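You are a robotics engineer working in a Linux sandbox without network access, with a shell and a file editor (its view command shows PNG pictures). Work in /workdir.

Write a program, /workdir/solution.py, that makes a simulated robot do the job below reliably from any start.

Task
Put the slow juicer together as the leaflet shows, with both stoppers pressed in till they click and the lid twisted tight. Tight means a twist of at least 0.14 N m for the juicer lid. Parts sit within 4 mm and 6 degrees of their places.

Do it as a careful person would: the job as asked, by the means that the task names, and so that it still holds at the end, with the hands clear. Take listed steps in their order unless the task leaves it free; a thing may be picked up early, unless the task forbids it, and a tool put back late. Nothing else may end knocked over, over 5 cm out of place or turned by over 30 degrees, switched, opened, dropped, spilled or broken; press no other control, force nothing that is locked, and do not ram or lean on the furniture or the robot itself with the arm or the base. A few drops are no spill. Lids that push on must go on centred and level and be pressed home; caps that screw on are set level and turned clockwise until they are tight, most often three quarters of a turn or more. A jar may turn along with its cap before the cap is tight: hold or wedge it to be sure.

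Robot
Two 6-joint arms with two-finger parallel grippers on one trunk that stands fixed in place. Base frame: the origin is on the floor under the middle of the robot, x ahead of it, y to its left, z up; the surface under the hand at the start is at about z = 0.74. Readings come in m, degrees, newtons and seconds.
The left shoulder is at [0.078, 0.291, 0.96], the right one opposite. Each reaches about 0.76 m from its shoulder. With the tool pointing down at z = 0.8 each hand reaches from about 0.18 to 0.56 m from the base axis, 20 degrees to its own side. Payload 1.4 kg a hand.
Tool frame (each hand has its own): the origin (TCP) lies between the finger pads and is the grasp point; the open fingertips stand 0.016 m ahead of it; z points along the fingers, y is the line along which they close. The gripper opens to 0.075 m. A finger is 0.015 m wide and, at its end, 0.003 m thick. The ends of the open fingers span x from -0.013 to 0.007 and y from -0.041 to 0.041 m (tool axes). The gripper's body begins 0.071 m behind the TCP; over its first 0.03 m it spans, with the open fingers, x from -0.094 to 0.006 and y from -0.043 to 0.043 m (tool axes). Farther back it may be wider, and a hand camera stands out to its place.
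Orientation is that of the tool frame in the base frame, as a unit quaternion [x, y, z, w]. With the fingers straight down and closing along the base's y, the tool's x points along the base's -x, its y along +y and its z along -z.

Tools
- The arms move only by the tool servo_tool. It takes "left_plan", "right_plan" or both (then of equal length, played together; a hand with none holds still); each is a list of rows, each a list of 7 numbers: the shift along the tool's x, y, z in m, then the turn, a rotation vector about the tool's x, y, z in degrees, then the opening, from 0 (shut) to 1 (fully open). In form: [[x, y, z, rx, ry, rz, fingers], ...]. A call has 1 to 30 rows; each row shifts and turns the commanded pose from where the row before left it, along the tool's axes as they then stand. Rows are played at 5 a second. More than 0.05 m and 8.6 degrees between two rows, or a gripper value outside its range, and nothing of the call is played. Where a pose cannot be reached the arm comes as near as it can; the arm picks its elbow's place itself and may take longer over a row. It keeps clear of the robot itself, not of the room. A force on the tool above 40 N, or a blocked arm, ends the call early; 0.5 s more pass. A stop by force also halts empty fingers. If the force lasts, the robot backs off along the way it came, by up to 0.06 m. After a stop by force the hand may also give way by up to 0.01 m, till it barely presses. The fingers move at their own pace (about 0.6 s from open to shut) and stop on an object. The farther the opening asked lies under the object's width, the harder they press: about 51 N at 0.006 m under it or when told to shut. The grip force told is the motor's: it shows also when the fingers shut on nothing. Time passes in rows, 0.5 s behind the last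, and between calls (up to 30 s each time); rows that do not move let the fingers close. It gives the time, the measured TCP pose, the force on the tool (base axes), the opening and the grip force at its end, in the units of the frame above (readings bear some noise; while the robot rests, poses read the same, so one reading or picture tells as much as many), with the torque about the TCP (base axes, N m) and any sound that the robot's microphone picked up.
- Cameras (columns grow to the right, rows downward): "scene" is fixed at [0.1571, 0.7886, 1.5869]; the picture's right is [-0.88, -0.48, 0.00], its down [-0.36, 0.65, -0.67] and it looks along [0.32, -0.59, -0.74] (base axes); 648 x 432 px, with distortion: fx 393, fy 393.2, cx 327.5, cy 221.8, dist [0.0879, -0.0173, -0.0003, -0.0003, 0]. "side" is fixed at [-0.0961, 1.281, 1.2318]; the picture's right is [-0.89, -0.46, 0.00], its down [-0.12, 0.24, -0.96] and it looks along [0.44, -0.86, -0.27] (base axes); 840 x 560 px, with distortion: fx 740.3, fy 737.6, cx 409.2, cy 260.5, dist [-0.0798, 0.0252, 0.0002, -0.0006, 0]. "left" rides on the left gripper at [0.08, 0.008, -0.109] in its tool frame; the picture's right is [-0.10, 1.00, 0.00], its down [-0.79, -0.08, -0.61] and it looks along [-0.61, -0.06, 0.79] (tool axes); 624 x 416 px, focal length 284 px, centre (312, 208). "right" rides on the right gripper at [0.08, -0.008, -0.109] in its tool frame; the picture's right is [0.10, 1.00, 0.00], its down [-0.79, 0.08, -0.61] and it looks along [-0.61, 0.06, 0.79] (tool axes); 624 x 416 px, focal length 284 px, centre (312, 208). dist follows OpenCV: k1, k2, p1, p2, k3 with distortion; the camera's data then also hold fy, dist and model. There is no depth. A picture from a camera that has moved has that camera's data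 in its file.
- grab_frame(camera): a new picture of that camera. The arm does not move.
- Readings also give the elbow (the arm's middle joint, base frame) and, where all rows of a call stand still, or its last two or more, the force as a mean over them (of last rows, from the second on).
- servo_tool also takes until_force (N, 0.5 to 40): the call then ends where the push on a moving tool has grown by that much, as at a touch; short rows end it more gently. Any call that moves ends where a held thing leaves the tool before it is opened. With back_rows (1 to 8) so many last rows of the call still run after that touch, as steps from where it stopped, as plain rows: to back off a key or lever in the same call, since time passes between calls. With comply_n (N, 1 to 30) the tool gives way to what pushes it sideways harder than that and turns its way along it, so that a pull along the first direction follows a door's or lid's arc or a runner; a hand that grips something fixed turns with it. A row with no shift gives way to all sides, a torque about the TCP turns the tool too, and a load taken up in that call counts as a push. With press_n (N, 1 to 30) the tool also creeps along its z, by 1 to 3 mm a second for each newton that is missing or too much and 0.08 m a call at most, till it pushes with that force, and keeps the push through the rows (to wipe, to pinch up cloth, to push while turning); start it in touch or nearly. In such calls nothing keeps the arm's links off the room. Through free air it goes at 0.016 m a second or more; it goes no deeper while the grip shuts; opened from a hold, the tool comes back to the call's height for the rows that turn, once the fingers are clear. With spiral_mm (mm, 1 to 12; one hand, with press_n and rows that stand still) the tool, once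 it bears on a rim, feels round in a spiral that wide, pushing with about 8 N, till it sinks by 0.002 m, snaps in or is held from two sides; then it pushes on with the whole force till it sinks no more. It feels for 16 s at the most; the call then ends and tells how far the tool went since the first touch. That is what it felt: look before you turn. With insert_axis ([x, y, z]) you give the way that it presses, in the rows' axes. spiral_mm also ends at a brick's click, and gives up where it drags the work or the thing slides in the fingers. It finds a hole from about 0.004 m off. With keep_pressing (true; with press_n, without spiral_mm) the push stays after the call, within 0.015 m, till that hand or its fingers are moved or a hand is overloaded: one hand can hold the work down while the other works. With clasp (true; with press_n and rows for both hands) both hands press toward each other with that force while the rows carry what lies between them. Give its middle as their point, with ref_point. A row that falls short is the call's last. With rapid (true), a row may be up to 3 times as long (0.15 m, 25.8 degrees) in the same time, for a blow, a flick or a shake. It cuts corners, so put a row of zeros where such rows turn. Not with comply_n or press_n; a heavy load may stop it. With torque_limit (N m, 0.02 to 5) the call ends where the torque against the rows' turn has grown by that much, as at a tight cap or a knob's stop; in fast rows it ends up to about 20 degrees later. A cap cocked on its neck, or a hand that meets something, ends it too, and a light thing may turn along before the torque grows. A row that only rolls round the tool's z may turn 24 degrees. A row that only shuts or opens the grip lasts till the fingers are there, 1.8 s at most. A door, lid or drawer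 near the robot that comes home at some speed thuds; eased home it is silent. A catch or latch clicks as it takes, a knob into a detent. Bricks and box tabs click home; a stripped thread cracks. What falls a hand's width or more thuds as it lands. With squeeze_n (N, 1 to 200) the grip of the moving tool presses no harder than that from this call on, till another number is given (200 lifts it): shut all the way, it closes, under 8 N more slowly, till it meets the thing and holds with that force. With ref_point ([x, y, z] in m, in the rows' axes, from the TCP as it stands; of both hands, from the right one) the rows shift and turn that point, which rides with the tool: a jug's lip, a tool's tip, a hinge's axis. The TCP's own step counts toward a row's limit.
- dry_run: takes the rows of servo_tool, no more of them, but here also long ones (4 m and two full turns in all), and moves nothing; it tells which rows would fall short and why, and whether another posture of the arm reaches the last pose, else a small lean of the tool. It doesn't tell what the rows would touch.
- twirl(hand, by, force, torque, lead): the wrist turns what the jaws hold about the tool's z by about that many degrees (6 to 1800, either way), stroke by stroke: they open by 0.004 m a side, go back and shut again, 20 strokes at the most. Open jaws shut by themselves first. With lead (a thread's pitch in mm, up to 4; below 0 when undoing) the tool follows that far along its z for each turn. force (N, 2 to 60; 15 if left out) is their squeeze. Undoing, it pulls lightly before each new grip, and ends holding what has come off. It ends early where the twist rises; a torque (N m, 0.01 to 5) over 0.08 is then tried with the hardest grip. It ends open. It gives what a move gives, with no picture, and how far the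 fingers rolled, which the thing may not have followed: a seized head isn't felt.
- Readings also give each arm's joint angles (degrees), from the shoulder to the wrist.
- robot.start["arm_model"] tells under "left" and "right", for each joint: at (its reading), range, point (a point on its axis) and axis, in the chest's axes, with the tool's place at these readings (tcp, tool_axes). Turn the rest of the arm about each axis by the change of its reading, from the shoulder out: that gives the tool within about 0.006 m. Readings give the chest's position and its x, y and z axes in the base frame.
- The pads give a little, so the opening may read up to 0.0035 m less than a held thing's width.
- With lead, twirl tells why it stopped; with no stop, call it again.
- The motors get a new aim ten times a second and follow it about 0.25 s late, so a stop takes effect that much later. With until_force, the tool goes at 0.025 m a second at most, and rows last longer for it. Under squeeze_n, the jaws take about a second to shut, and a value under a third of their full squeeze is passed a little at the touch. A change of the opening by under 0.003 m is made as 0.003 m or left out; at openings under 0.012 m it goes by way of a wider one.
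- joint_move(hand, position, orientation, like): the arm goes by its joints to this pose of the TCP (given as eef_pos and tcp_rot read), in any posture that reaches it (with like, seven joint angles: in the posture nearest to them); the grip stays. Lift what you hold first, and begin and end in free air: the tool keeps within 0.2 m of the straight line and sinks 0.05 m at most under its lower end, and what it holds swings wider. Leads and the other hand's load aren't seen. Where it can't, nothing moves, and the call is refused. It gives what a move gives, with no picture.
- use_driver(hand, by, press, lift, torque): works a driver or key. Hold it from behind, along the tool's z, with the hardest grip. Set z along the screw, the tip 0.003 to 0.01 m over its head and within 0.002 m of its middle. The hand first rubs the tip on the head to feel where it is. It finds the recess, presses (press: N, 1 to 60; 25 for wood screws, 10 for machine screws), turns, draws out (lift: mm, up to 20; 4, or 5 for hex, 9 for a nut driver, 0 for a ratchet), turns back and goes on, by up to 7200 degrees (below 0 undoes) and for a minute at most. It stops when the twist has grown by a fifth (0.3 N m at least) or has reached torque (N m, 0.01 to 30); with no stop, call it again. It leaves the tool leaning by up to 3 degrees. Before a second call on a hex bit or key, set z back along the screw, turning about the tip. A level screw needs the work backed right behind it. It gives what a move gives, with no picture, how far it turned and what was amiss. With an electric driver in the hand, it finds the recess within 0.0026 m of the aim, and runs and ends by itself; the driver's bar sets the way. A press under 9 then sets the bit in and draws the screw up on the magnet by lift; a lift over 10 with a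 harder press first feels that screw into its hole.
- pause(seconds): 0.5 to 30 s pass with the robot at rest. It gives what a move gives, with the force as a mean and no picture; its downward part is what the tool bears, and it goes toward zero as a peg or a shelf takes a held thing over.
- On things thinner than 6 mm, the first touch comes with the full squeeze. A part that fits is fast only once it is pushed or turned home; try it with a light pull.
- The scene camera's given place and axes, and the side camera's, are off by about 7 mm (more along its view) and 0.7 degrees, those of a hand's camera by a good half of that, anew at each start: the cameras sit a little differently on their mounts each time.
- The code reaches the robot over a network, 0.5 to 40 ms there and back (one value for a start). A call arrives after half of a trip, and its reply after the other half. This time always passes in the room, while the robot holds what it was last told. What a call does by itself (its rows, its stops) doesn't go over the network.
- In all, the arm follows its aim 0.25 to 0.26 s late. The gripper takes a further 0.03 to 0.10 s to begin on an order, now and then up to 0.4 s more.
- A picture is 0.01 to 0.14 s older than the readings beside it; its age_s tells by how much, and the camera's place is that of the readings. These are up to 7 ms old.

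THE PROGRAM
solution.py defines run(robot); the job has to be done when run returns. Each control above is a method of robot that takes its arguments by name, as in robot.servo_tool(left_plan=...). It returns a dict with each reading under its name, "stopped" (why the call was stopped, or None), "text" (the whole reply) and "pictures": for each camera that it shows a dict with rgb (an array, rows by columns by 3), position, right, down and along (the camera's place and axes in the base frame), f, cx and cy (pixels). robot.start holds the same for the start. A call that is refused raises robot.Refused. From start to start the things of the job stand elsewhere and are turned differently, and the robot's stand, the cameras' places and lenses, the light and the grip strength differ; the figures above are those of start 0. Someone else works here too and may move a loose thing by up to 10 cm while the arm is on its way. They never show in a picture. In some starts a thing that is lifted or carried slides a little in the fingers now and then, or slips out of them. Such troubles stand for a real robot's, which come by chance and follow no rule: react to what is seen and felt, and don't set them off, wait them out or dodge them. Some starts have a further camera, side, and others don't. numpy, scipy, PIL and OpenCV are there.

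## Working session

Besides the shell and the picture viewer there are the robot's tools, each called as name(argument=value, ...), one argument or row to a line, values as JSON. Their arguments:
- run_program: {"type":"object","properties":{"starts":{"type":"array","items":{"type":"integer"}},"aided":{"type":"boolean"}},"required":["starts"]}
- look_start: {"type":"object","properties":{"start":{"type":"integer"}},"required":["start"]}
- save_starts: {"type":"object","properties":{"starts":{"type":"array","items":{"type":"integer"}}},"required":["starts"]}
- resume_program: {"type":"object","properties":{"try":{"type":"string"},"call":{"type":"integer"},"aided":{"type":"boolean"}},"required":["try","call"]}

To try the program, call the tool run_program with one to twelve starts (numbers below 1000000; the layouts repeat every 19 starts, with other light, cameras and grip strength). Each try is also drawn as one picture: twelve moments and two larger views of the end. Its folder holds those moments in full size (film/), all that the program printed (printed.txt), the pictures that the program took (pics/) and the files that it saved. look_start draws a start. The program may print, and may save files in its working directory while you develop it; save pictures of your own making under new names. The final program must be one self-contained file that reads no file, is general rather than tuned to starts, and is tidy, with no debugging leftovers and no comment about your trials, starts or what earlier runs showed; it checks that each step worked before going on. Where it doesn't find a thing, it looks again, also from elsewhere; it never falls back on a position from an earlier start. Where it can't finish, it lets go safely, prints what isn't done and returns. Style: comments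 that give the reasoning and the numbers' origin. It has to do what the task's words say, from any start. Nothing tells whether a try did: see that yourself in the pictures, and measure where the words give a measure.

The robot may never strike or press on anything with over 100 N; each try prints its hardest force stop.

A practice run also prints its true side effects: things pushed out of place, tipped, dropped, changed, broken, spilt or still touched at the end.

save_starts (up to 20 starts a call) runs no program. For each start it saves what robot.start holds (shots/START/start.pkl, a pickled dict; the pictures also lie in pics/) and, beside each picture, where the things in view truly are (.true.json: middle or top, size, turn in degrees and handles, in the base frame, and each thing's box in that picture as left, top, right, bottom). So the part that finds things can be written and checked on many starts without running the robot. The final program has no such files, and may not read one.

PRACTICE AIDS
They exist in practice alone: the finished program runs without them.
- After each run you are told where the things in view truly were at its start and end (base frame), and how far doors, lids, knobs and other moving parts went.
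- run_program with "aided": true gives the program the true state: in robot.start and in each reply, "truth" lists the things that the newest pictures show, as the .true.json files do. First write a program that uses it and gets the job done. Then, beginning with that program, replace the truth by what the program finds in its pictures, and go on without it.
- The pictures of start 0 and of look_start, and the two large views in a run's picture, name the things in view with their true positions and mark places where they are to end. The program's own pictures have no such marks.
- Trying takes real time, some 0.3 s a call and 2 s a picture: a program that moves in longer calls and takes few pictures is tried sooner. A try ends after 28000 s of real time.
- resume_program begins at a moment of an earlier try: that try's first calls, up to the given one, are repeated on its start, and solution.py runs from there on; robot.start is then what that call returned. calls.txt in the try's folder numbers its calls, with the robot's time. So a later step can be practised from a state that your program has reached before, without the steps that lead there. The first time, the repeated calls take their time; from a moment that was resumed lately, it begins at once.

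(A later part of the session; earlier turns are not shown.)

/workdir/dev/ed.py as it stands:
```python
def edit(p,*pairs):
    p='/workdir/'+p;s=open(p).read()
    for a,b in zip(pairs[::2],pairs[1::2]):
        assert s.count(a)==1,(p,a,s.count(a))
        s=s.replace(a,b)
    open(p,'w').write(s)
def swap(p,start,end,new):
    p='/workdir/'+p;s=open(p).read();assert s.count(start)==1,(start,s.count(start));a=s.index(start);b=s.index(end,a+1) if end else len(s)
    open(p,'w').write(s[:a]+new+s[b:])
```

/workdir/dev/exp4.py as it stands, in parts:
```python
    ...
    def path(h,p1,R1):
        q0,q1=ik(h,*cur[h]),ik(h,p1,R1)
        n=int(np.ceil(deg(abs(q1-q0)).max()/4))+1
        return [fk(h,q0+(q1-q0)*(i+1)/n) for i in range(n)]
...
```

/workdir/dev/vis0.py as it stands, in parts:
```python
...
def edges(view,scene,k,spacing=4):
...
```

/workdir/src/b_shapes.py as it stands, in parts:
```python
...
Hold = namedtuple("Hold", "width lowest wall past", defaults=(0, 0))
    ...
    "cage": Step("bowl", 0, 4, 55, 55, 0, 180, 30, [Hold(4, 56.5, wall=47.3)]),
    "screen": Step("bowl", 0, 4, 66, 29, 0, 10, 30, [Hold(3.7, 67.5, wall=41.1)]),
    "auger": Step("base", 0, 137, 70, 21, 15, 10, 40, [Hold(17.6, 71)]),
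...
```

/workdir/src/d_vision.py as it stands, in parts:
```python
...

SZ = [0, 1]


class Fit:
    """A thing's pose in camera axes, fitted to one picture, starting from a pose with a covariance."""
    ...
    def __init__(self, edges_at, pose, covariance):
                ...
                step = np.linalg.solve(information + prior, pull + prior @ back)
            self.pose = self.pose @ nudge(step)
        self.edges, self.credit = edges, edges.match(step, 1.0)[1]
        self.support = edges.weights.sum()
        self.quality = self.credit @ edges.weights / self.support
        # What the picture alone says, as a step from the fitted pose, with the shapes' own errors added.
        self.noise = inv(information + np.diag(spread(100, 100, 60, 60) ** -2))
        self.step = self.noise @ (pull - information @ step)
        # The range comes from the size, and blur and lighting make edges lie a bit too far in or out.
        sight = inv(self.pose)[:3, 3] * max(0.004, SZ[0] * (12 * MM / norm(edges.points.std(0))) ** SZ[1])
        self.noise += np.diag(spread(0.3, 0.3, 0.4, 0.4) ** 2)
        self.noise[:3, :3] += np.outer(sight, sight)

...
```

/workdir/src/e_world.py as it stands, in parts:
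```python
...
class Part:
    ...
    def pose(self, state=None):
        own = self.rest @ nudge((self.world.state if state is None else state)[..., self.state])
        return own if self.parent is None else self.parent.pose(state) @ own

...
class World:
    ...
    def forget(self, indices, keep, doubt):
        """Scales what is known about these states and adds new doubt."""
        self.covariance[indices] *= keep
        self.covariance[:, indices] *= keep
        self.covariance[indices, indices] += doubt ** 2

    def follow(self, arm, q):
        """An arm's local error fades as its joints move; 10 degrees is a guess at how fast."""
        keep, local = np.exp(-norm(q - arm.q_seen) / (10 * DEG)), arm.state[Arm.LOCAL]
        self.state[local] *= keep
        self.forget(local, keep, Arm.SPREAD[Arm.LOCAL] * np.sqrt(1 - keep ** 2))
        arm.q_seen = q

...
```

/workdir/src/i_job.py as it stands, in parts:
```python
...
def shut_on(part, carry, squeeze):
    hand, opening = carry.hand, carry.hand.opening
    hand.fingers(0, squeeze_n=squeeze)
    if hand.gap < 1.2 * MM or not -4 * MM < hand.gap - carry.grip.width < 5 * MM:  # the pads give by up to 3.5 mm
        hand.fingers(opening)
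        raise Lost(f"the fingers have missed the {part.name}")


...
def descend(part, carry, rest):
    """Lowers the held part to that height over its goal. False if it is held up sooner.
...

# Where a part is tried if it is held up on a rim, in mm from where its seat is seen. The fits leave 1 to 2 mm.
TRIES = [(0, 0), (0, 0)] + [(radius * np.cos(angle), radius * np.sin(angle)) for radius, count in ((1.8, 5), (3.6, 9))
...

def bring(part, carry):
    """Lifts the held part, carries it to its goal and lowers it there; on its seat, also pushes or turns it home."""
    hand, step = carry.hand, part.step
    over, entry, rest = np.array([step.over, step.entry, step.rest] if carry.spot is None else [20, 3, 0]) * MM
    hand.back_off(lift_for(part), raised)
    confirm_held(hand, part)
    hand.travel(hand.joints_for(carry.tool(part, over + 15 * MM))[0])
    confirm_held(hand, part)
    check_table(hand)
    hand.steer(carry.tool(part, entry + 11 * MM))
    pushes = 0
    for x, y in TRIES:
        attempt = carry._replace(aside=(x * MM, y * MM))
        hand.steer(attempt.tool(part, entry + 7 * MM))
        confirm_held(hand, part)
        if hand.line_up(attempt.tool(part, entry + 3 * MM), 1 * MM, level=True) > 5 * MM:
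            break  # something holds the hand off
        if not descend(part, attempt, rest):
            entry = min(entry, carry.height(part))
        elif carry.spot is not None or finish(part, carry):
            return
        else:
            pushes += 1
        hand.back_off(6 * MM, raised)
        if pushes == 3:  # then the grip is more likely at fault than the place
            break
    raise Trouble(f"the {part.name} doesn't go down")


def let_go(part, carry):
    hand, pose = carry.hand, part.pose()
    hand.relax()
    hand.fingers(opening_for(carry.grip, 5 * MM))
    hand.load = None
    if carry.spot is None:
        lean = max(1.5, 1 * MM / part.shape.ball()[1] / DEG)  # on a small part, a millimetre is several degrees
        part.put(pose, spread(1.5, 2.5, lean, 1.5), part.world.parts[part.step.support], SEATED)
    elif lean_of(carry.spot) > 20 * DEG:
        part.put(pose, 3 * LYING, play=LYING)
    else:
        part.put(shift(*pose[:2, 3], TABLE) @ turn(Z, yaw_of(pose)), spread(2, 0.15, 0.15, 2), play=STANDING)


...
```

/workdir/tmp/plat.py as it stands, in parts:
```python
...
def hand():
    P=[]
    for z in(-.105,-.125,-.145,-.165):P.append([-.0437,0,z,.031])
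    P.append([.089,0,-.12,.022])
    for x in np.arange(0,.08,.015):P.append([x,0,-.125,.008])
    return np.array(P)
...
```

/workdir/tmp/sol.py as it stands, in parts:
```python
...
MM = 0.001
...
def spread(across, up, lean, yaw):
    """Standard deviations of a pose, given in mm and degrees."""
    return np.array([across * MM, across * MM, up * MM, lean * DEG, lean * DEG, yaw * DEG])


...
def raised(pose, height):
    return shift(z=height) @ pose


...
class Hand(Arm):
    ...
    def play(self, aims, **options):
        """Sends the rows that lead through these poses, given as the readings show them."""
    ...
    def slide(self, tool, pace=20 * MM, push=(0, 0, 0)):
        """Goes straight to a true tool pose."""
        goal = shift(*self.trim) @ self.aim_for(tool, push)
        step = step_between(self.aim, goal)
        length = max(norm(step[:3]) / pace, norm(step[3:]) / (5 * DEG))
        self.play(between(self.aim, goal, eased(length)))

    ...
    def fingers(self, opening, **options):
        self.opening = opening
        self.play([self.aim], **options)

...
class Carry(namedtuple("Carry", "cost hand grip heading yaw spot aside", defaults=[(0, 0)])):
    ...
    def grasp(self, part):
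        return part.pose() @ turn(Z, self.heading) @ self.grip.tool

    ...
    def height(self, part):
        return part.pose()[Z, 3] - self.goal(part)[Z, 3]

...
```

```bash
cd /workdir && python3 - <<'E'
import sys;sys.path.insert(0,'dev')
from ed import *
edit('src/d_vision.py','''        # The range comes from the size, and blur and lighting make edges lie a bit too far in or out.
        sight = inv(self.pose)[:3, 3] * max(0.004, SZ[0] * (12 * MM / norm(edges.points.std(0))) ** SZ[1])
''','''        # The range comes from the size, which blur and lighting falsify by several per cent for the smallest parts.
        sight = inv(self.pose)[:3, 3] * max(0.004, (3 * MM / norm(edges.points.std(0))) ** 2)
''','SZ = [0, 1]\n\n\n','')
edit('src/b_shapes.py','[Hold(3.7, 67.5, wall=41.1)]),','[Hold(3.7, 69.5, wall=41.1)]),  # the fingers open over the cage')
swap('src/i_job.py','# Where a part is tried if','\n\ndef bring','''# Where a part is tried if it is held up on a rim, in mm ahead of and beside where its seat is seen.
# The fits leave up to 2 mm across the camera's view and twice that along it.
TRIES = [(0, 0)] + sorted(((0.9 * i, 1.8 * j) for i in range(-6, 7) for j in (-1, 0, 1) if (i + j) % 2 == 0),
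                          key=lambda place: np.hypot(place[0] / 2, place[1]))[:15]
''')
edit('src/i_job.py','''    for x, y in TRIES:
        attempt = carry._replace(aside=(x * MM, y * MM))
''','''    for ahead, beside in np.array(TRIES) * MM:
        x, y = hand.pose()[:2, Y]
        attempt = carry._replace(aside=(ahead * y + beside * x, beside * y - ahead * x))
''','''        if not descend(part, attempt, rest):
            entry = min(entry, carry.height(part))
''','''        if not descend(part, attempt, rest):
            entry = min(entry, carry.height(part))
            part.world.shake()
''','''    hand.fingers(0, squeeze_n=squeeze)
''','''    hand.fingers(0, squeeze_n=squeeze)
    if hand.gap > carry.grip.width + 3 * MM:  # a light squeeze can't drag the fingertips over the table
        hand.slide(raised(carry.grasp(part), 1.5 * MM))
''','''    hand.load = None
    if carry.spot is None:
''','''    hand.load = None
    if carry.spot is None:
        part.world.shake()
''')
edit('src/e_world.py','''    def follow(self, arm, q):''','''    def shake(self):
        """Work on the juicer shifts the parts in it, which have a millimetre or two of play."""
        for part in self.parts.values():
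            self.forget(part.state, 1, part.done * spread(0.8, 0, 0, 0.8))

    def follow(self, arm, q):''')
E
python3 dev/build.py aid rec trace; rm runs/037_*/log.pkl
```

```text
2345 lines
```

run_program(
  starts=[131,132,134,145,136,146],
  aided=true,
)

```text
start 131: the program ran to its end; ended at 672 s after 524 calls; force stops 0; side effects: none; picture: runs/041_start131/film.png
truly, at the start (base frame, m): juicer base middle [0.472, -0.052, 0.818], turned -91.0 degrees; juice cup middle [0.389, -0.398, 0.783], turned -179.0 degrees; pulp cup middle [0.266, 0.02, 0.783], turned 123.0 degrees; cup sieve middle [0.322, -0.083, 0.752], turned 80.0 degrees; juicer bowl middle [0.663, 0.227, 0.769], turned 120.0 degrees; shaft seal middle [0.61, -0.133, 0.744], turned -36.0 degrees; wiper cage middle [0.379, 0.223, 0.773], turned -8.0 degrees; juicing screen middle [0.445, 0.359, 0.779], turned 29.0 degrees; auger middle [0.344, -0.168, 0.784], turned -10.0 degrees; hopper middle [0.625, -0.541, 0.762], turned -69.0 degrees; pusher middle [0.476, -0.496, 0.788], turned -47.0 degrees; spout stopper middle [0.323, -0.439, 0.75], turned -101.0 degrees; spout stopper middle [0.372, -0.315, 0.75], turned 73.0 degrees; juicer lid middle [0.566, -0.343, 0.792], turned -73.0 degrees
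truly, at the end (base frame, m): juicer base middle [0.472, -0.052, 0.818], turned -91.0 degrees; juice cup middle [0.471, -0.15, 0.795], turned -101.0 degrees; pulp cup middle [0.475, 0.045, 0.795], turned 121.0 degrees; cup sieve middle [0.471, -0.15, 0.836], turned 79.0 degrees; juicer bowl middle [0.472, -0.053, 0.894], turned -92.0 degrees; wiper cage middle [0.472, -0.053, 0.902], turned -93.0 degrees; juicing screen middle [0.471, -0.053, 0.908], turned -17.0 degrees; auger middle [0.472, -0.052, 0.922], turned -25.0 degrees; hopper middle [0.472, -0.052, 1.027], turned -16.0 degrees; pusher middle [0.472, -0.052, 1.019], turned 10.0 degrees; spout stopper middle [0.468, -0.133, 0.896], turned -4.0 degrees; spout stopper middle [0.475, 0.027, 0.896], turned 81.0 degrees; juicer lid middle [0.472, -0.053, 0.967], turned 134.0 degrees
pulcup juicup sie bow? bow sea cag scr aug pulsto juisto lid hop pus
OFF stopper[ 1.2 -2.6  0. ] t0 y0 | calls 524 real 1049 cpu 107

start 132: the program ran to its end; ended at 670 s after 519 calls; force stops 0; side effects: none; picture: runs/041_start132/film.png
truly, at the start (base frame, m): juicer base middle [0.512, 0.089, 0.818], turned -84.0 degrees; juice cup middle [0.249, -0.386, 0.783], turned 127.0 degrees; pulp cup middle [0.267, 0.166, 0.783], turned -101.0 degrees; cup sieve middle [0.234, -0.077, 0.752], turned 87.0 degrees; juicer bowl middle [0.494, 0.364, 0.769], turned 58.0 degrees; shaft seal middle [0.324, -0.345, 0.744], turned 54.0 degrees; wiper cage middle [0.306, 0.292, 0.773], turned 135.0 degrees; juicing screen middle [0.321, 0.055, 0.779], turned 177.0 degrees; auger middle [0.354, -0.057, 0.784], turned -173.0 degrees; hopper middle [0.475, -0.418, 0.762], turned 153.0 degrees; pusher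 middle [0.35, -0.167, 0.788], turned 102.0 degrees; spout stopper middle [0.41, -0.122, 0.75], turned 14.0 degrees; spout stopper middle [0.221, -0.213, 0.75], turned -45.0 degrees; juicer lid middle [0.474, -0.244, 0.792], turned -89.0 degrees
truly, at the end (base frame, m): juicer base middle [0.512, 0.089, 0.818], turned -84.0 degrees; juice cup middle [0.522, -0.008, 0.795], turned -96.0 degrees; pulp cup middle [0.501, 0.186, 0.795], turned -124.0 degrees; cup sieve middle [0.523, -0.006, 0.836], turned 54.0 degrees; juicer bowl middle [0.512, 0.09, 0.894], turned -85.0 degrees; wiper cage middle [0.511, 0.09, 0.902], turned 95.0 degrees; juicing screen middle [0.513, 0.09, 0.908], turned -177.0 degrees; auger middle [0.512, 0.089, 0.922], turned -152.0 degrees; hopper middle [0.512, 0.091, 1.027], turned -144.0 degrees; pusher middle [0.512, 0.09, 1.019], turned 138.0 degrees; spout stopper middle [0.505, 0.17, 0.896], turned -1.0 degrees; spout stopper middle [0.519, 0.011, 0.896], turned 80.0 degrees; juicer lid middle [0.512, 0.09, 0.967], turned 116.0 degrees
pulcup juicup sie bow sea? sea (pul-) cag scr aug pulsto juisto lid hop pus
OFF sieve[-3.  1. -0.] t0 y0 | calls 519 real 1086 cpu 114

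start 134: the program ran to its end; ended at 1011 s after 653 calls; force stops 0; side effects: none; picture: runs/041_start134/film.png
truly, at the start (base frame, m): juicer base middle [0.55, 0.101, 0.818], turned 5.0 degrees; juice cup middle [0.422, -0.285, 0.783], turned -109.0 degrees; pulp cup middle [0.383, 0.234, 0.783], turned 15.0 degrees; cup sieve middle [0.35, 0.155, 0.752], turned -90.0 degrees; juicer bowl middle [0.602, 0.351, 0.769], turned -140.0 degrees; shaft seal middle [0.329, -0.094, 0.744], turned -48.0 degrees; wiper cage middle [0.407, 0.432, 0.773], turned -82.0 degrees; juicing screen middle [0.414, 0.619, 0.779], turned 107.0 degrees; auger middle [0.42, -0.039, 0.784], turned -65.0 degrees; hopper middle [0.631, -0.296, 0.762], turned 136.0 degrees; pusher middle [0.418, -0.127, 0.788], turned -78.0 degrees; spout stopper middle [0.351, 0.094, 0.75], turned -50.0 degrees; spout stopper middle [0.336, -0.148, 0.75], turned 129.0 degrees; juicer lid middle [0.622, -0.065, 0.792], turned -91.0 degrees
truly, at the end (base frame, m): juicer base middle [0.513, 0.103, 0.818], turned 3.0 degrees; juice cup middle [0.611, 0.108, 0.795], turned -95.0 degrees; pulp cup middle [0.415, 0.097, 0.795], turned 9.0 degrees; cup sieve middle [0.61, 0.108, 0.836], turned -81.0 degrees; juicer bowl middle [0.513, 0.103, 0.894], turned 2.0 degrees; shaft seal middle [0.349, -0.082, 0.753], turned 123.0 degrees; wiper cage middle [0.407, 0.432, 0.773], turned -82.0 degrees; juicing screen middle [0.414, 0.619, 0.779], turned 107.0 degrees; auger middle [0.42, -0.039, 0.784], turned -65.0 degrees; hopper middle [0.631, -0.296, 0.762], turned 136.0 degrees; pusher middle [0.418, -0.127, 0.788], turned -78.0 degrees; spout stopper middle [0.331, 0.056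, 0.75], turned -51.0 degrees; spout stopper middle [0.336, -0.148, 0.75], turned 129.0 degrees; juicer lid middle [0.622, -0.065, 0.792], turned -91.0 degrees
Giving up, as the seal doesn't get into its place. Not done: seal, cage, screen, auger, pulp stopper, juice stopper, lid, hopper, pusher
sie? pulsto? <pulled 129 [505.6 106.5]> [142 a part has slipped out of the fingers] <sought 158 pulp cup> pulcup juicup sie? sie bow? bow [347 a part has slipped out of the fingers] <sought 362 seal at[418.> [362 no hand can take the seal to its place] sea? sea? sea? sea? sea? sea? sea? sea? sea? sea? [651 the seal doesn't get into its place]
OFF seal[-173.5 -176.2 -120. ] t90 y0; cage[ -88.6  334.1 -129. ] t0 y-85; screen[ -71.9  520.5 -129. ] t0 y0 | calls 653 real 1285 cpu 376

start 145: the program ran to its end; ended at 726 s after 569 calls; force stops 0; side effects: none; picture: runs/041_start145/film.png
truly, at the start (base frame, m): juicer base middle [0.57, 0.14, 0.818], turned -90.0 degrees; juice cup middle [0.439, -0.19, 0.783], turned -37.0 degrees; pulp cup middle [0.704, 0.134, 0.783], turned 145.0 degrees; cup sieve middle [0.416, 0.179, 0.752], turned 39.0 degrees; juicer bowl middle [0.615, 0.454, 0.769], turned -61.0 degrees; shaft seal middle [0.438, -0.082, 0.744], turned -57.0 degrees; wiper cage middle [0.416, 0.394, 0.773], turned -73.0 degrees; juicing screen middle [0.433, 0.543, 0.779], turned -90.0 degrees; auger middle [0.445, 0.022, 0.784], turned -72.0 degrees; hopper middle [0.653, -0.35, 0.762], turned 143.0 degrees; pusher middle [0.36, -0.238, 0.788], turned -87.0 degrees; spout stopper middle [0.522, -0.13, 0.75], turned 103.0 degrees; spout stopper middle [0.325, -0.167, 0.75], turned 29.0 degrees; juicer lid middle [0.639, -0.101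, 0.792], turned -82.0 degrees
truly, at the end (base frame, m): juicer base middle [0.57, 0.14, 0.818], turned -90.0 degrees; juice cup middle [0.569, 0.043, 0.795], turned -20.0 degrees; pulp cup middle [0.57, 0.238, 0.795], turned 159.0 degrees; cup sieve middle [0.57, 0.043, 0.836], turned 40.0 degrees; juicer bowl middle [0.57, 0.141, 0.894], turned -91.0 degrees; wiper cage middle [0.57, 0.141, 0.902], turned -91.0 degrees; juicing screen middle [0.57, 0.141, 0.908], turned -153.0 degrees; auger middle [0.57, 0.14, 0.922], turned -90.0 degrees; hopper middle [0.57, 0.141, 1.027], turned -154.0 degrees; pusher middle [0.57, 0.14, 1.019], turned -47.0 degrees; spout stopper middle [0.572, 0.221, 0.896], turned 29.0 degrees; juicer lid middle [0.57, 0.141, 0.967], turned 115.0 degrees
[52 a part has slipped out of the fingers] <sought 68 pulp cup> (jui-) juicup? (jui-) (jui-) juicup sie bow sea cag scr aug pulsto juisto lid hop? hop pus
OFF seal[0. 0. 3.] t3 y0 | calls 569 real 1124 cpu 123

start 136: the program ran to its end; ended at 920 s after 661 calls; force stops 0; side effects: none; picture: runs/041_start136/film.png
truly, at the start (base frame, m): juicer base middle [0.591, 0.053, 0.818], turned 81.0 degrees; juice cup middle [0.537, -0.389, 0.783], turned 9.0 degrees; pulp cup middle [0.364, 0.409, 0.783], turned 143.0 degrees; cup sieve middle [0.365, 0.072, 0.752], turned 155.0 degrees; juicer bowl middle [0.635, 0.39, 0.769], turned 83.0 degrees; shaft seal middle [0.396, 0.172, 0.744], turned 93.0 degrees; wiper cage middle [0.472, 0.267, 0.773], turned 1.0 degrees; juicing screen middle [0.488, 0.419, 0.779], turned -59.0 degrees; auger middle [0.411, -0.051, 0.784], turned -10.0 degrees; hopper middle [0.674, -0.428, 0.762], turned 18.0 degrees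; pusher middle [0.482, -0.238, 0.788], turned -87.0 degrees; spout stopper middle [0.457, 0.132, 0.75], turned 123.0 degrees; spout stopper middle [0.37, -0.132, 0.75], turned 34.0 degrees; juicer lid middle [0.655, -0.26, 0.792], turned 88.0 degrees
truly, at the end (base frame, m): juicer base middle [0.568, 0.057, 0.818], turned 92.0 degrees; juice cup middle [0.565, 0.155, 0.795], turned 32.0 degrees; pulp cup middle [0.572, -0.04, 0.795], turned 115.0 degrees; cup sieve middle [0.565, 0.153, 0.836], turned 180.0 degrees; juicer bowl middle [0.568, 0.058, 0.894], turned 91.0 degrees; wiper cage middle [0.569, 0.059, 0.902], turned -90.0 degrees; juicing screen middle [0.569, 0.058, 0.908], turned -91.0 degrees; auger middle [0.569, 0.057, 0.923], turned -24.0 degrees; hopper middle [0.568, 0.058, 1.027], turned 65.0 degrees; pusher middle [0.569, 0.058, 1.019], turned -65.0 degrees; spout stopper middle [0.567, 0.138, 0.896], turned 84.0 degrees; spout stopper middle [0.57, -0.022, 0.896], turned 65.0 degrees; juicer lid middle [0.568, 0.058, 0.967], turned -71.0 degrees
<pulled 69 [559.6 57.9]> pulcup? pulcup juicup? juicup [196 a part has slipped out of the fingers] <sought 212 sieve at[364.> (cag+) sie? sie bow sea cag scr aug pulsto juisto lid hop pus
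all seated | calls 661 real 1443 cpu 200

start 146: the program ran to its end; ended at 753 s after 590 calls; force stops 0; side effects: none; picture: runs/041_start146/film.png
truly, at the start (base frame, m): juicer base middle [0.57, -0.01, 0.818], turned -90.0 degrees; juice cup middle [0.473, -0.426, 0.783], turned -97.0 degrees; pulp cup middle [0.355, 0.111, 0.783], turned -87.0 degrees; cup sieve middle [0.427, -0.126, 0.752], turned -100.0 degrees; juicer bowl middle [0.807, 0.211, 0.769], turned 78.0 degrees; shaft seal middle [0.684, -0.133, 0.744], turned -140.0 degrees; wiper cage middle [0.482, 0.232, 0.773], turned 115.0 degrees; juicing screen middle [0.406, 0.391, 0.779], turned 70.0 degrees; auger middle [0.354, -0.284, 0.784], turned -87.0 degrees; hopper middle [0.63, -0.432, 0.762], turned 108.0 degrees; pusher middle [0.387, -0.418, 0.788], turned -179.0 degrees; spout stopper middle [0.336, -0.122, 0.75], turned -151.0 degrees; spout stopper middle [0.359, 0.018, 0.75], turned 104.0 degrees; juicer lid middle [0.527, -0.26, 0.792], turned -170.0 degrees
truly, at the end (base frame, m): juicer base middle [0.539, 0.009, 0.818], turned -76.0 degrees; juice cup middle [0.563, -0.086, 0.795], turned -4.0 degrees; pulp cup middle [0.517, 0.104, 0.795], turned -102.0 degrees; cup sieve middle [0.563, -0.086, 0.836], turned -66.0 degrees; juicer bowl middle [0.539, 0.01, 0.894], turned -77.0 degrees; wiper cage middle [0.539, 0.01, 0.902], turned 102.0 degrees; juicing screen middle [0.539, 0.01, 0.908], turned 23.0 degrees; auger middle [0.539, 0.01, 0.922], turned -68.0 degrees; hopper middle [0.54, 0.011, 1.027], turned 159.0 degrees; pusher middle [0.54, 0.011, 1.019], turned -156.0 degrees; spout stopper middle [0.521, 0.088, 0.896], turned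 -147.0 degrees; spout stopper middle [0.557, -0.068, 0.896], turned 117.0 degrees; juicer lid middle [0.539, 0.01, 0.967], turned 32.0 degrees
<pulled 70 [545.2 13.1]> pulcup juicup sie bow? bow sea? sea cag scr aug pulsto juisto lid hop pus
all seated | calls 590 real 1138 cpu 126
```

```bash
cd /workdir && ls runs | tail -8 && wc -l src/*.py && grep -n "" runs/041_start134/trace.txt | sed -n 1,400p | cut -c1-220 | awk 'NR>=1' | tail -150
```

```text
040_start129
040_start130
041_start131
041_start132
041_start134
041_start136
041_start145
041_start146
   112 src/a_math.py
   263 src/b_shapes.py
   159 src/c_arm.py
   220 src/d_vision.py
   198 src/e_world.py
   188 src/e_xfind.py
   213 src/f_hand.py
   220 src/g_plan.py
   143 src/h_look.py
   249 src/i_job.py
   114 src/j_base.py
   107 src/k_run.py
  2186 total
75:    held 259 q0.53 n197 j0 L1  off[-1.   0.3 27.3] lean0 err[ 1 -1 -2] foot111 tilt0 gap56.4
76:    held 264 q0.42 n103 j0 L1  off[-0.5 -0.9  8.8] lean1 err[ 0 -1 -1] foot92 tilt1 gap56.4
77:    held 267 q0.50 n49 j0 L1  off[0.6 0.  1.5] lean1 err[ 0 -1 -1] foot85 tilt1 gap56.4
78:  descend 267 True aside [0. 0.] F [2. 1. 1.]
79:    seen 271 q0.67 n129 j1 L1  off[-0.1 -0.4 -0.3] lean0 err[ 1 -1 -1] foot83 tilt0
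80:  moved 271 sieve True
81:== 271 bowl left tilt25 cost6.1 via [500. 300.]
82:    look 273 q0.63 n306 j3 L1  at[598. 355.  -0.] err[ 3  0 -2] foot0 tilt0 gap26.9
83:    look 277 q0.60 n316 j2 L1  at[598. 355.  -0.] err[ 3  0 -2] foot0 tilt0 gap20.9
84:    look 280 q0.57 n305 j5 L1  at[598. 355.  -0.] err[ 3  0 -2] foot0 tilt0 gap20.9
85:    held 284 q0.62 n288 j6 L1  at[593. 357.  34.] err[4 1 0] foot32 tilt1 gap3.8
86:    held 286 q0.59 n289 j0 L1  at[496. 302.  32.] err[ 2  0 -1] foot30 tilt1 gap3.8
87:    held 291 q0.50 n289 j0 L1  at[499. 300.  10.] err[ 1  1 -2] foot8 tilt1 gap3.8
88:    held 295 q0.53 n289 j1 L1  at[501. 300.   0.] err[ 2  1 -2] foot0 tilt1 gap3.8
89:  descend 295 True aside [0. 0.] F [-0.  1.  2.]
90:    seen 299 q0.65 n293 j3 L1  at[502. 300.   0.] err[ 1  0 -1] foot0 tilt0
91:  moved 299 bowl False
92:== 299 bowl left tilt25 cost2.8 
93:    look 301 q0.53 n212 j4 L1  at[502. 300.  -0.] err[ 2  1 -1] foot0 tilt0 gap20.8
94:    look 305 q0.56 n242 j4 L1  at[502. 300.  -0.] err[ 2  1 -1] foot0 tilt0 gap20.8
95:    look 308 q0.55 n266 j3 L1  at[502. 300.  -0.] err[ 2  1 -1] foot0 tilt0 gap20.8
96:    held 312 q0.50 n265 j1 L1  at[501. 301.  36.] err[ 2  0 -1] foot36 tilt0 gap3.9
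97:    held 314 q0.65 n238 j1 L1  off[-3.1  0.4 44.1] lean1 err[ 0 -1 -1] foot168 tilt1 gap3.9
98:    held 319 q0.65 n235 j1 L1  off[-1.3  0.1 39.2] lean0 err[ 0  0 -1] foot164 tilt1 gap3.9
99:    held 329 q0.59 n211 j1 L1  off[ 0.4 -0.7 -0.6] lean0 err[ 1 -1 -1] foot125 tilt0 gap3.9
100:  descend 329 True aside [0. 0.] F [0. 0. 0.]
101:    seen 333 q0.61 n176 j0 L1  off[ 0.2 -0.9 -0.8] lean0 err[ 0 -1 -1] foot125 tilt0
102:  moved 333 bowl True
103:== 333 seal left tilt25 cost3.0 
104:    look 335 q0.71 n66 j2 L1  at[320. -91.   0.] err[-2  0 -2] foot0 tilt0 gap42.9
105:    look 339 q0.67 n74 j2 L1  at[320. -91.   0.] err[-2  0 -2] foot0 tilt0 gap42.9
106:    look 342 q0.58 n77 j1 L1  at[320. -91.   0.] err[-2  0 -2] foot0 tilt0 gap42.9
107:    held 346 q0.56 n46 j2 L1  at[318. -91.  37.] err[-2  0 -1] foot36 tilt0 gap25.4
108:   [347] stopped in row 9 (left hand): the held thing left the tool; the commanded pose is now the  {'heard': 'thud'}
109:  !! 347 bring Dropped a part has slipped out of the fingers
110:  sought 362 seal  at[418.  24.   7.] err[ 0  0 -2] foot-1 tilt31 lean29
111:  relocated 362 seal  at[418.  24.   7.] err[ 0  0 -2] foot-1 tilt31
112:== 362 seal left tilt175 costinf via [320.2 -23.8]
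113:  !! 362 take NoWay no hand can take the seal to its place
114:== 364 seal right tilt43 cost16.2 via [343.2 -78. ]
115:    look 369 q0.65 n52 j2 L1  at[418.  24.   6.] err[ 0  0 -2] foot-1 tilt31 gap43.9
116:    look 373 q0.63 n60 j1 L1  at[419.  24.   6.] err[ 0  0 -2] foot-1 tilt31 gap43.9
117:    look 376 q0.66 n66 j0 L1  at[418.  24.   6.] err[ 0  0 -2] foot-1 tilt31 gap43.9
118:    held 380 q0.62 n43 j1 L1  at[419.  23.  44.] err[ 0 -1 -2] foot37 tilt32 gap25.4
119:    held 383 q0.40 n50 j3 L3  at[342. -80.  46.] err[-2  1 -2] foot27 tilt93 gap25.4
120:    held 388 q0.82 n48 j2 L0S  at[343. -79.  24.] err[-2  0 -2] foot5 tilt92 gap25.4
121:    held 392 q0.76 n47 j4 L0S  at[344. -77.  13.] err[-3  1 -2] foot-5 tilt88 gap25.4
122:  descend 392 True aside [0. 0.] F [ 0. -0.  3.]
123:    seen 396 q0.52 n77 j1 L1  at[345. -79.  13.] err[-2  1 -1] foot-4 tilt90
124:  moved 396 seal False
125:== 396 seal right tilt43 cost14.0 via [343.2 -78. ]
126:    look 398 q0.52 n75 j3 L1  at[345. -79.  13.] err[-2  0 -1] foot-4 tilt90 gap42.3
127:    look 402 q0.41 n64 j0 L1  at[345. -79.  13.] err[-2  0 -1] foot-4 tilt90 gap42.3
128:    look 405 q0.85 n63 j1 L0S  at[346. -79.  13.] err[-1  1 -2] foot-4 tilt90 gap42.3
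129:    held 409 q0.79 n41 j1 L0S  at[347. -81.  52.] err[-1  1 -2] foot35 tilt90 gap23.4
130:    held 411 q0.83 n40 j1 L0S  at[343. -80.  49.] err[-2  1 -2] foot32 tilt90 gap23.4
131:    held 416 q0.83 n41 j0 L0S  at[342. -78.  24.] err[-1  1 -2] foot7 tilt90 gap23.4
132:    held 420 q0.76 n41 j0 L0S  at[344. -78.  13.] err[-1  1 -2] foot-4 tilt90 gap23.4
133:  descend 420 True aside [0. 0.] F [0. 1. 1.]
134:    seen 424 q0.54 n75 j0 L1  at[343. -77.  13.] err[-1  1 -2] foot-4 tilt90
135:  moved 424 seal False
136:== 424 seal left tilt77 cost13.7 via [343.2 -78. ]
137:    look 427 q0.60 n39 j1 L1  at[342. -78.  14.] err[-2  0 -1] foot-4 tilt90 gap42.9
138:    look 431 q0.49 n50 j1 L1  at[343. -78.  14.] err[-2  0 -1] foot-4 tilt90 gap42.9
139:    look 434 q0.42 n63 j1 L1  at[343. -78.  13.] err[-2  0 -1] foot-4 tilt90 gap42.9
140:    held 439 q0.61 n35 j0 L1  at[342. -78.  51.] err[-3 -1 -3] foot34 tilt90 gap25.6
141:    held 441 q0.59 n36 j0 L1  at[344. -78.  50.] err[-3  0 -3] foot33 tilt90 gap25.6
142:    held 446 q0.44 n35 j0 L1  at[344. -77.  24.] err[-2  0 -2] foot7 tilt90 gap25.6
143:    held 450 q0.39 n35 j0 L1  at[344. -77.  13.] err[-3  0 -3] foot-4 tilt90 gap25.6
144:  descend 450 True aside [ 0. -0.] F [-1.  0.  1.]
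145:    seen 454 q0.61 n41 j0 L1  at[344. -77.  13.] err[-2  0 -2] foot-4 tilt90
146:  moved 454 seal False
147:== 454 seal left tilt77 cost13.8 via [343.2 -78. ]
148:    look 456 q0.60 n40 j1 L1  at[344. -77.  13.] err[-2  0 -1] foot-4 tilt90 gap42.6
149:    look 460 q0.54 n48 j1 L1  at[344. -77.  13.] err[-2  0 -2] foot-4 tilt90 gap42.6
150:    look 463 q0.43 n63 j1 L1  at[344. -77.  13.] err[-2  0 -2] foot-4 tilt90 gap42.6
151:    held 467 q0.61 n23 j0 L1  at[345. -78.  50.] err[-3  0 -2] foot34 tilt90 gap24.7
152:    held 469 q0.61 n23 j0 L1  at[344. -78.  49.] err[-2  0 -3] foot32 tilt90 gap24.7
153:    held 474 q0.48 n23 j0 L1  at[344. -77.  25.] err[-2  0 -3] foot8 tilt89 gap24.7
154:    held 478 q0.38 n23 j0 L1  at[344. -78.  13.] err[-2  0 -3] foot-3 tilt89 gap24.7
155:  descend 478 True aside [ 0. -0.] F [-0.  0.  1.]
156:    seen 482 q0.60 n41 j0 L1  at[344. -78.  13.] err[-2  0 -1] foot-4 tilt90
157:  moved 482 seal False
158:== 482 seal left tilt77 cost13.8 via [343.2 -78. ]
159:    look 484 q0.60 n39 j0 L1  at[344. -78.  13.] err[-2  0 -1] foot-4 tilt90 gap42.6
160:    look 488 q0.55 n49 j1 L1  at[344. -78.  13.] err[-2  0 -2] foot-4 tilt90 gap42.6
161:    look 491 q0.42 n63 j0 L1  at[344. -78.  13.] err[-2  0 -2] foot-4 tilt90 gap42.6
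162:    held 495 q0.59 n31 j0 L1  at[343. -77.  50.] err[-2 -1 -2] foot33 tilt90 gap25.4
163:    held 497 q0.59 n32 j0 L1  at[343. -77.  48.] err[-2  0 -2] foot32 tilt90 gap25.4
164:    held 502 q0.46 n32 j0 L1  at[343. -78.  25.] err[-2  0 -2] foot8 tilt90 gap25.4
165:    held 507 q0.38 n31 j0 L1  at[344. -78.  13.] err[-2 -1 -2] foot-4 tilt90 gap25.4
166:  descend 507 True aside [ 0. -0.] F [ 1. -3.  2.]
167:    seen 511 q0.62 n41 j0 L1  at[344. -78.  13.] err[-3  0 -2] foot-4 tilt90
168:  moved 511 seal False
169:== 511 seal left tilt77 cost14.1 via [343.2 -78. ]
170:    look 513 q0.59 n39 j0 L1  at[344. -78.  13.] err[-3  0 -2] foot-4 tilt90 gap42.4
171:    look 517 q0.54 n49 j1 L1  at[344. -78.  13.] err[-3  0 -2] foot-4 tilt90 gap42.4
172:    look 520 q0.41 n64 j1 L1  at[344. -78.  12.] err[-3  0 -2] foot-4 tilt90 gap42.4
173:    held 524 q0.61 n25 j1 L1  at[343. -77.  49.] err[-3 -1 -2] foot33 tilt90 gap24.6
174:    held 526 q0.60 n25 j0 L1  at[342. -77.  48.] err[-2  0 -3] foot31 tilt90 gap24.6
175:    held 531 q0.47 n27 j0 L1  at[343. -78.  24.] err[-3  0 -2] foot7 tilt89 gap24.6
176:    held 535 q0.39 n26 j0 L1  at[344. -78.  13.] err[-3  0 -3] foot-4 tilt89 gap24.6
177:  descend 535 True aside [ 0. -0.] F [-1.  0.  1.]
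178:    seen 539 q0.61 n41 j0 L1  at[344. -78.  13.] err[-2 -1 -2] foot-4 tilt90
179:  moved 539 seal False
180:== 539 seal left tilt77 cost13.9 via [343.2 -78. ]
181:    look 541 q0.61 n37 j0 L1  at[344. -78.  13.] err[-2 -1 -2] foot-4 tilt90 gap42.6
182:    look 545 q0.54 n49 j1 L1  at[344. -78.  13.] err[-2  0 -2] foot-4 tilt90 gap42.6
183:    look 548 q0.43 n62 j0 L1  at[344. -78.  13.] err[-2  0 -2] foot-4 tilt90 gap42.6
184:    held 552 q0.61 n39 j1 L1  at[343. -76.  51.] err[-3  0 -3] foot34 tilt90 gap24.7
185:    held 554 q0.61 n38 j0 L1  at[342. -77.  49.] err[-3  0 -3] foot33 tilt89 gap24.7
186:    held 559 q0.48 n40 j0 L1  at[343. -77.  24.] err[-3 -1 -3] foot7 tilt89 gap24.7
187:    held 563 q0.39 n40 j0 L1  at[344. -78.  13.] err[-2  0 -2] foot-4 tilt89 gap24.7
188:  descend 563 True aside [ 0. -0.] F [-0. -4.  2.]
189:    seen 567 q0.61 n41 j0 L1  at[344. -79.  13.] err[-3  0 -2] foot-4 tilt90
190:  moved 567 seal False
191:== 567 seal left tilt77 cost14.0 via [343.2 -78. ]
192:    look 569 q0.61 n37 j1 L1  at[344. -78.  13.] err[-3  0 -2] foot-4 tilt90 gap42.6
193:    look 573 q0.55 n49 j1 L1  at[344. -78.  13.] err[-3  0 -2] foot-4 tilt90 gap42.6
194:    look 576 q0.42 n64 j0 L1  at[344. -78.  13.] err[-3  0 -2] foot-4 tilt90 gap42.6
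195:    held 580 q0.59 n35 j1 L1  at[344. -78.  48.] err[-2  0 -2] foot32 tilt90 gap24.7
196:    held 582 q0.60 n35 j0 L1  at[342. -76.  49.] err[-2  0 -3] foot32 tilt89 gap24.7
197:    held 587 q0.48 n35 j0 L1  at[343. -78.  25.] err[-3 -1 -3] foot8 tilt89 gap24.7
198:    held 591 q0.40 n35 j0 L1  at[343. -78.  12.] err[-3 -1 -2] foot-4 tilt89 gap24.8
199:  descend 591 True aside [ 0. -0.] F [-1.  3.  2.]
200:    seen 595 q0.60 n42 j0 L1  at[343. -78.  12.] err[-3 -1 -2] foot-4 tilt90
201:  moved 595 seal False
202:== 595 seal left tilt77 cost13.9 via [343.2 -78. ]
203:    look 597 q0.60 n41 j1 L1  at[343. -78.  12.] err[-3 -1 -2] foot-4 tilt90 gap42.6
204:    look 601 q0.54 n48 j1 L1  at[343. -78.  12.] err[-3 -1 -2] foot-4 tilt90 gap42.6
205:    look 604 q0.42 n64 j1 L1  at[343. -78.  12.] err[-3 -1 -3] foot-4 tilt90 gap42.6
206:    held 608 q0.61 n29 j0 L1  at[344. -78.  50.] err[-3  0 -3] foot33 tilt90 gap24.8
207:    held 610 q0.60 n29 j0 L1  at[342. -77.  49.] err[-3  0 -3] foot32 tilt90 gap24.8
208:    held 615 q0.49 n32 j0 L1  at[343. -78.  25.] err[-3 -1 -3] foot9 tilt90 gap24.8
209:    held 619 q0.40 n32 j0 L1  at[343. -78.  13.] err[-3  0 -3] foot-4 tilt90 gap24.8
210:  descend 619 True aside [ 0. -0.] F [-0. -0.  1.]
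211:    seen 623 q0.62 n41 j0 L1  at[344. -77.  13.] err[-2  0 -2] foot-4 tilt90
212:  moved 623 seal False
213:== 623 seal left tilt77 cost13.9 via [343.2 -78. ]
214:    look 625 q0.60 n39 j0 L1  at[344. -77.  13.] err[-2  0 -2] foot-4 tilt90 gap42.8
215:    look 629 q0.54 n48 j0 L1  at[344. -77.  13.] err[-2  0 -2] foot-4 tilt90 gap42.8
216:    look 632 q0.44 n63 j1 L1  at[344. -77.  12.] err[-2  0 -2] foot-4 tilt90 gap42.8
217:    held 636 q0.60 n24 j0 L1  at[343. -75.  49.] err[-2 -1 -3] foot32 tilt90 gap24.8
218:    held 638 q0.64 n24 j0 L1  at[343. -78.  50.] err[-2 -1 -3] foot33 tilt89 gap24.8
219:    held 643 q0.46 n25 j0 L1  at[344. -78.  24.] err[-2 -1 -3] foot8 tilt89 gap24.8
220:    held 647 q0.33 n23 j0 L1  at[343. -77.  12.] err[-3 -1 -2] foot-4 tilt89 gap25.0
221:  descend 647 True aside [ 0. -0.] F [-1.  2.  1.]
222:    seen 651 q0.61 n41 j0 L1  at[343. -77.  12.] err[-2 -1 -2] foot-4 tilt90
223:  moved 651 seal False
224:  !! 651 persist Trouble the seal doesn't get into its place
```

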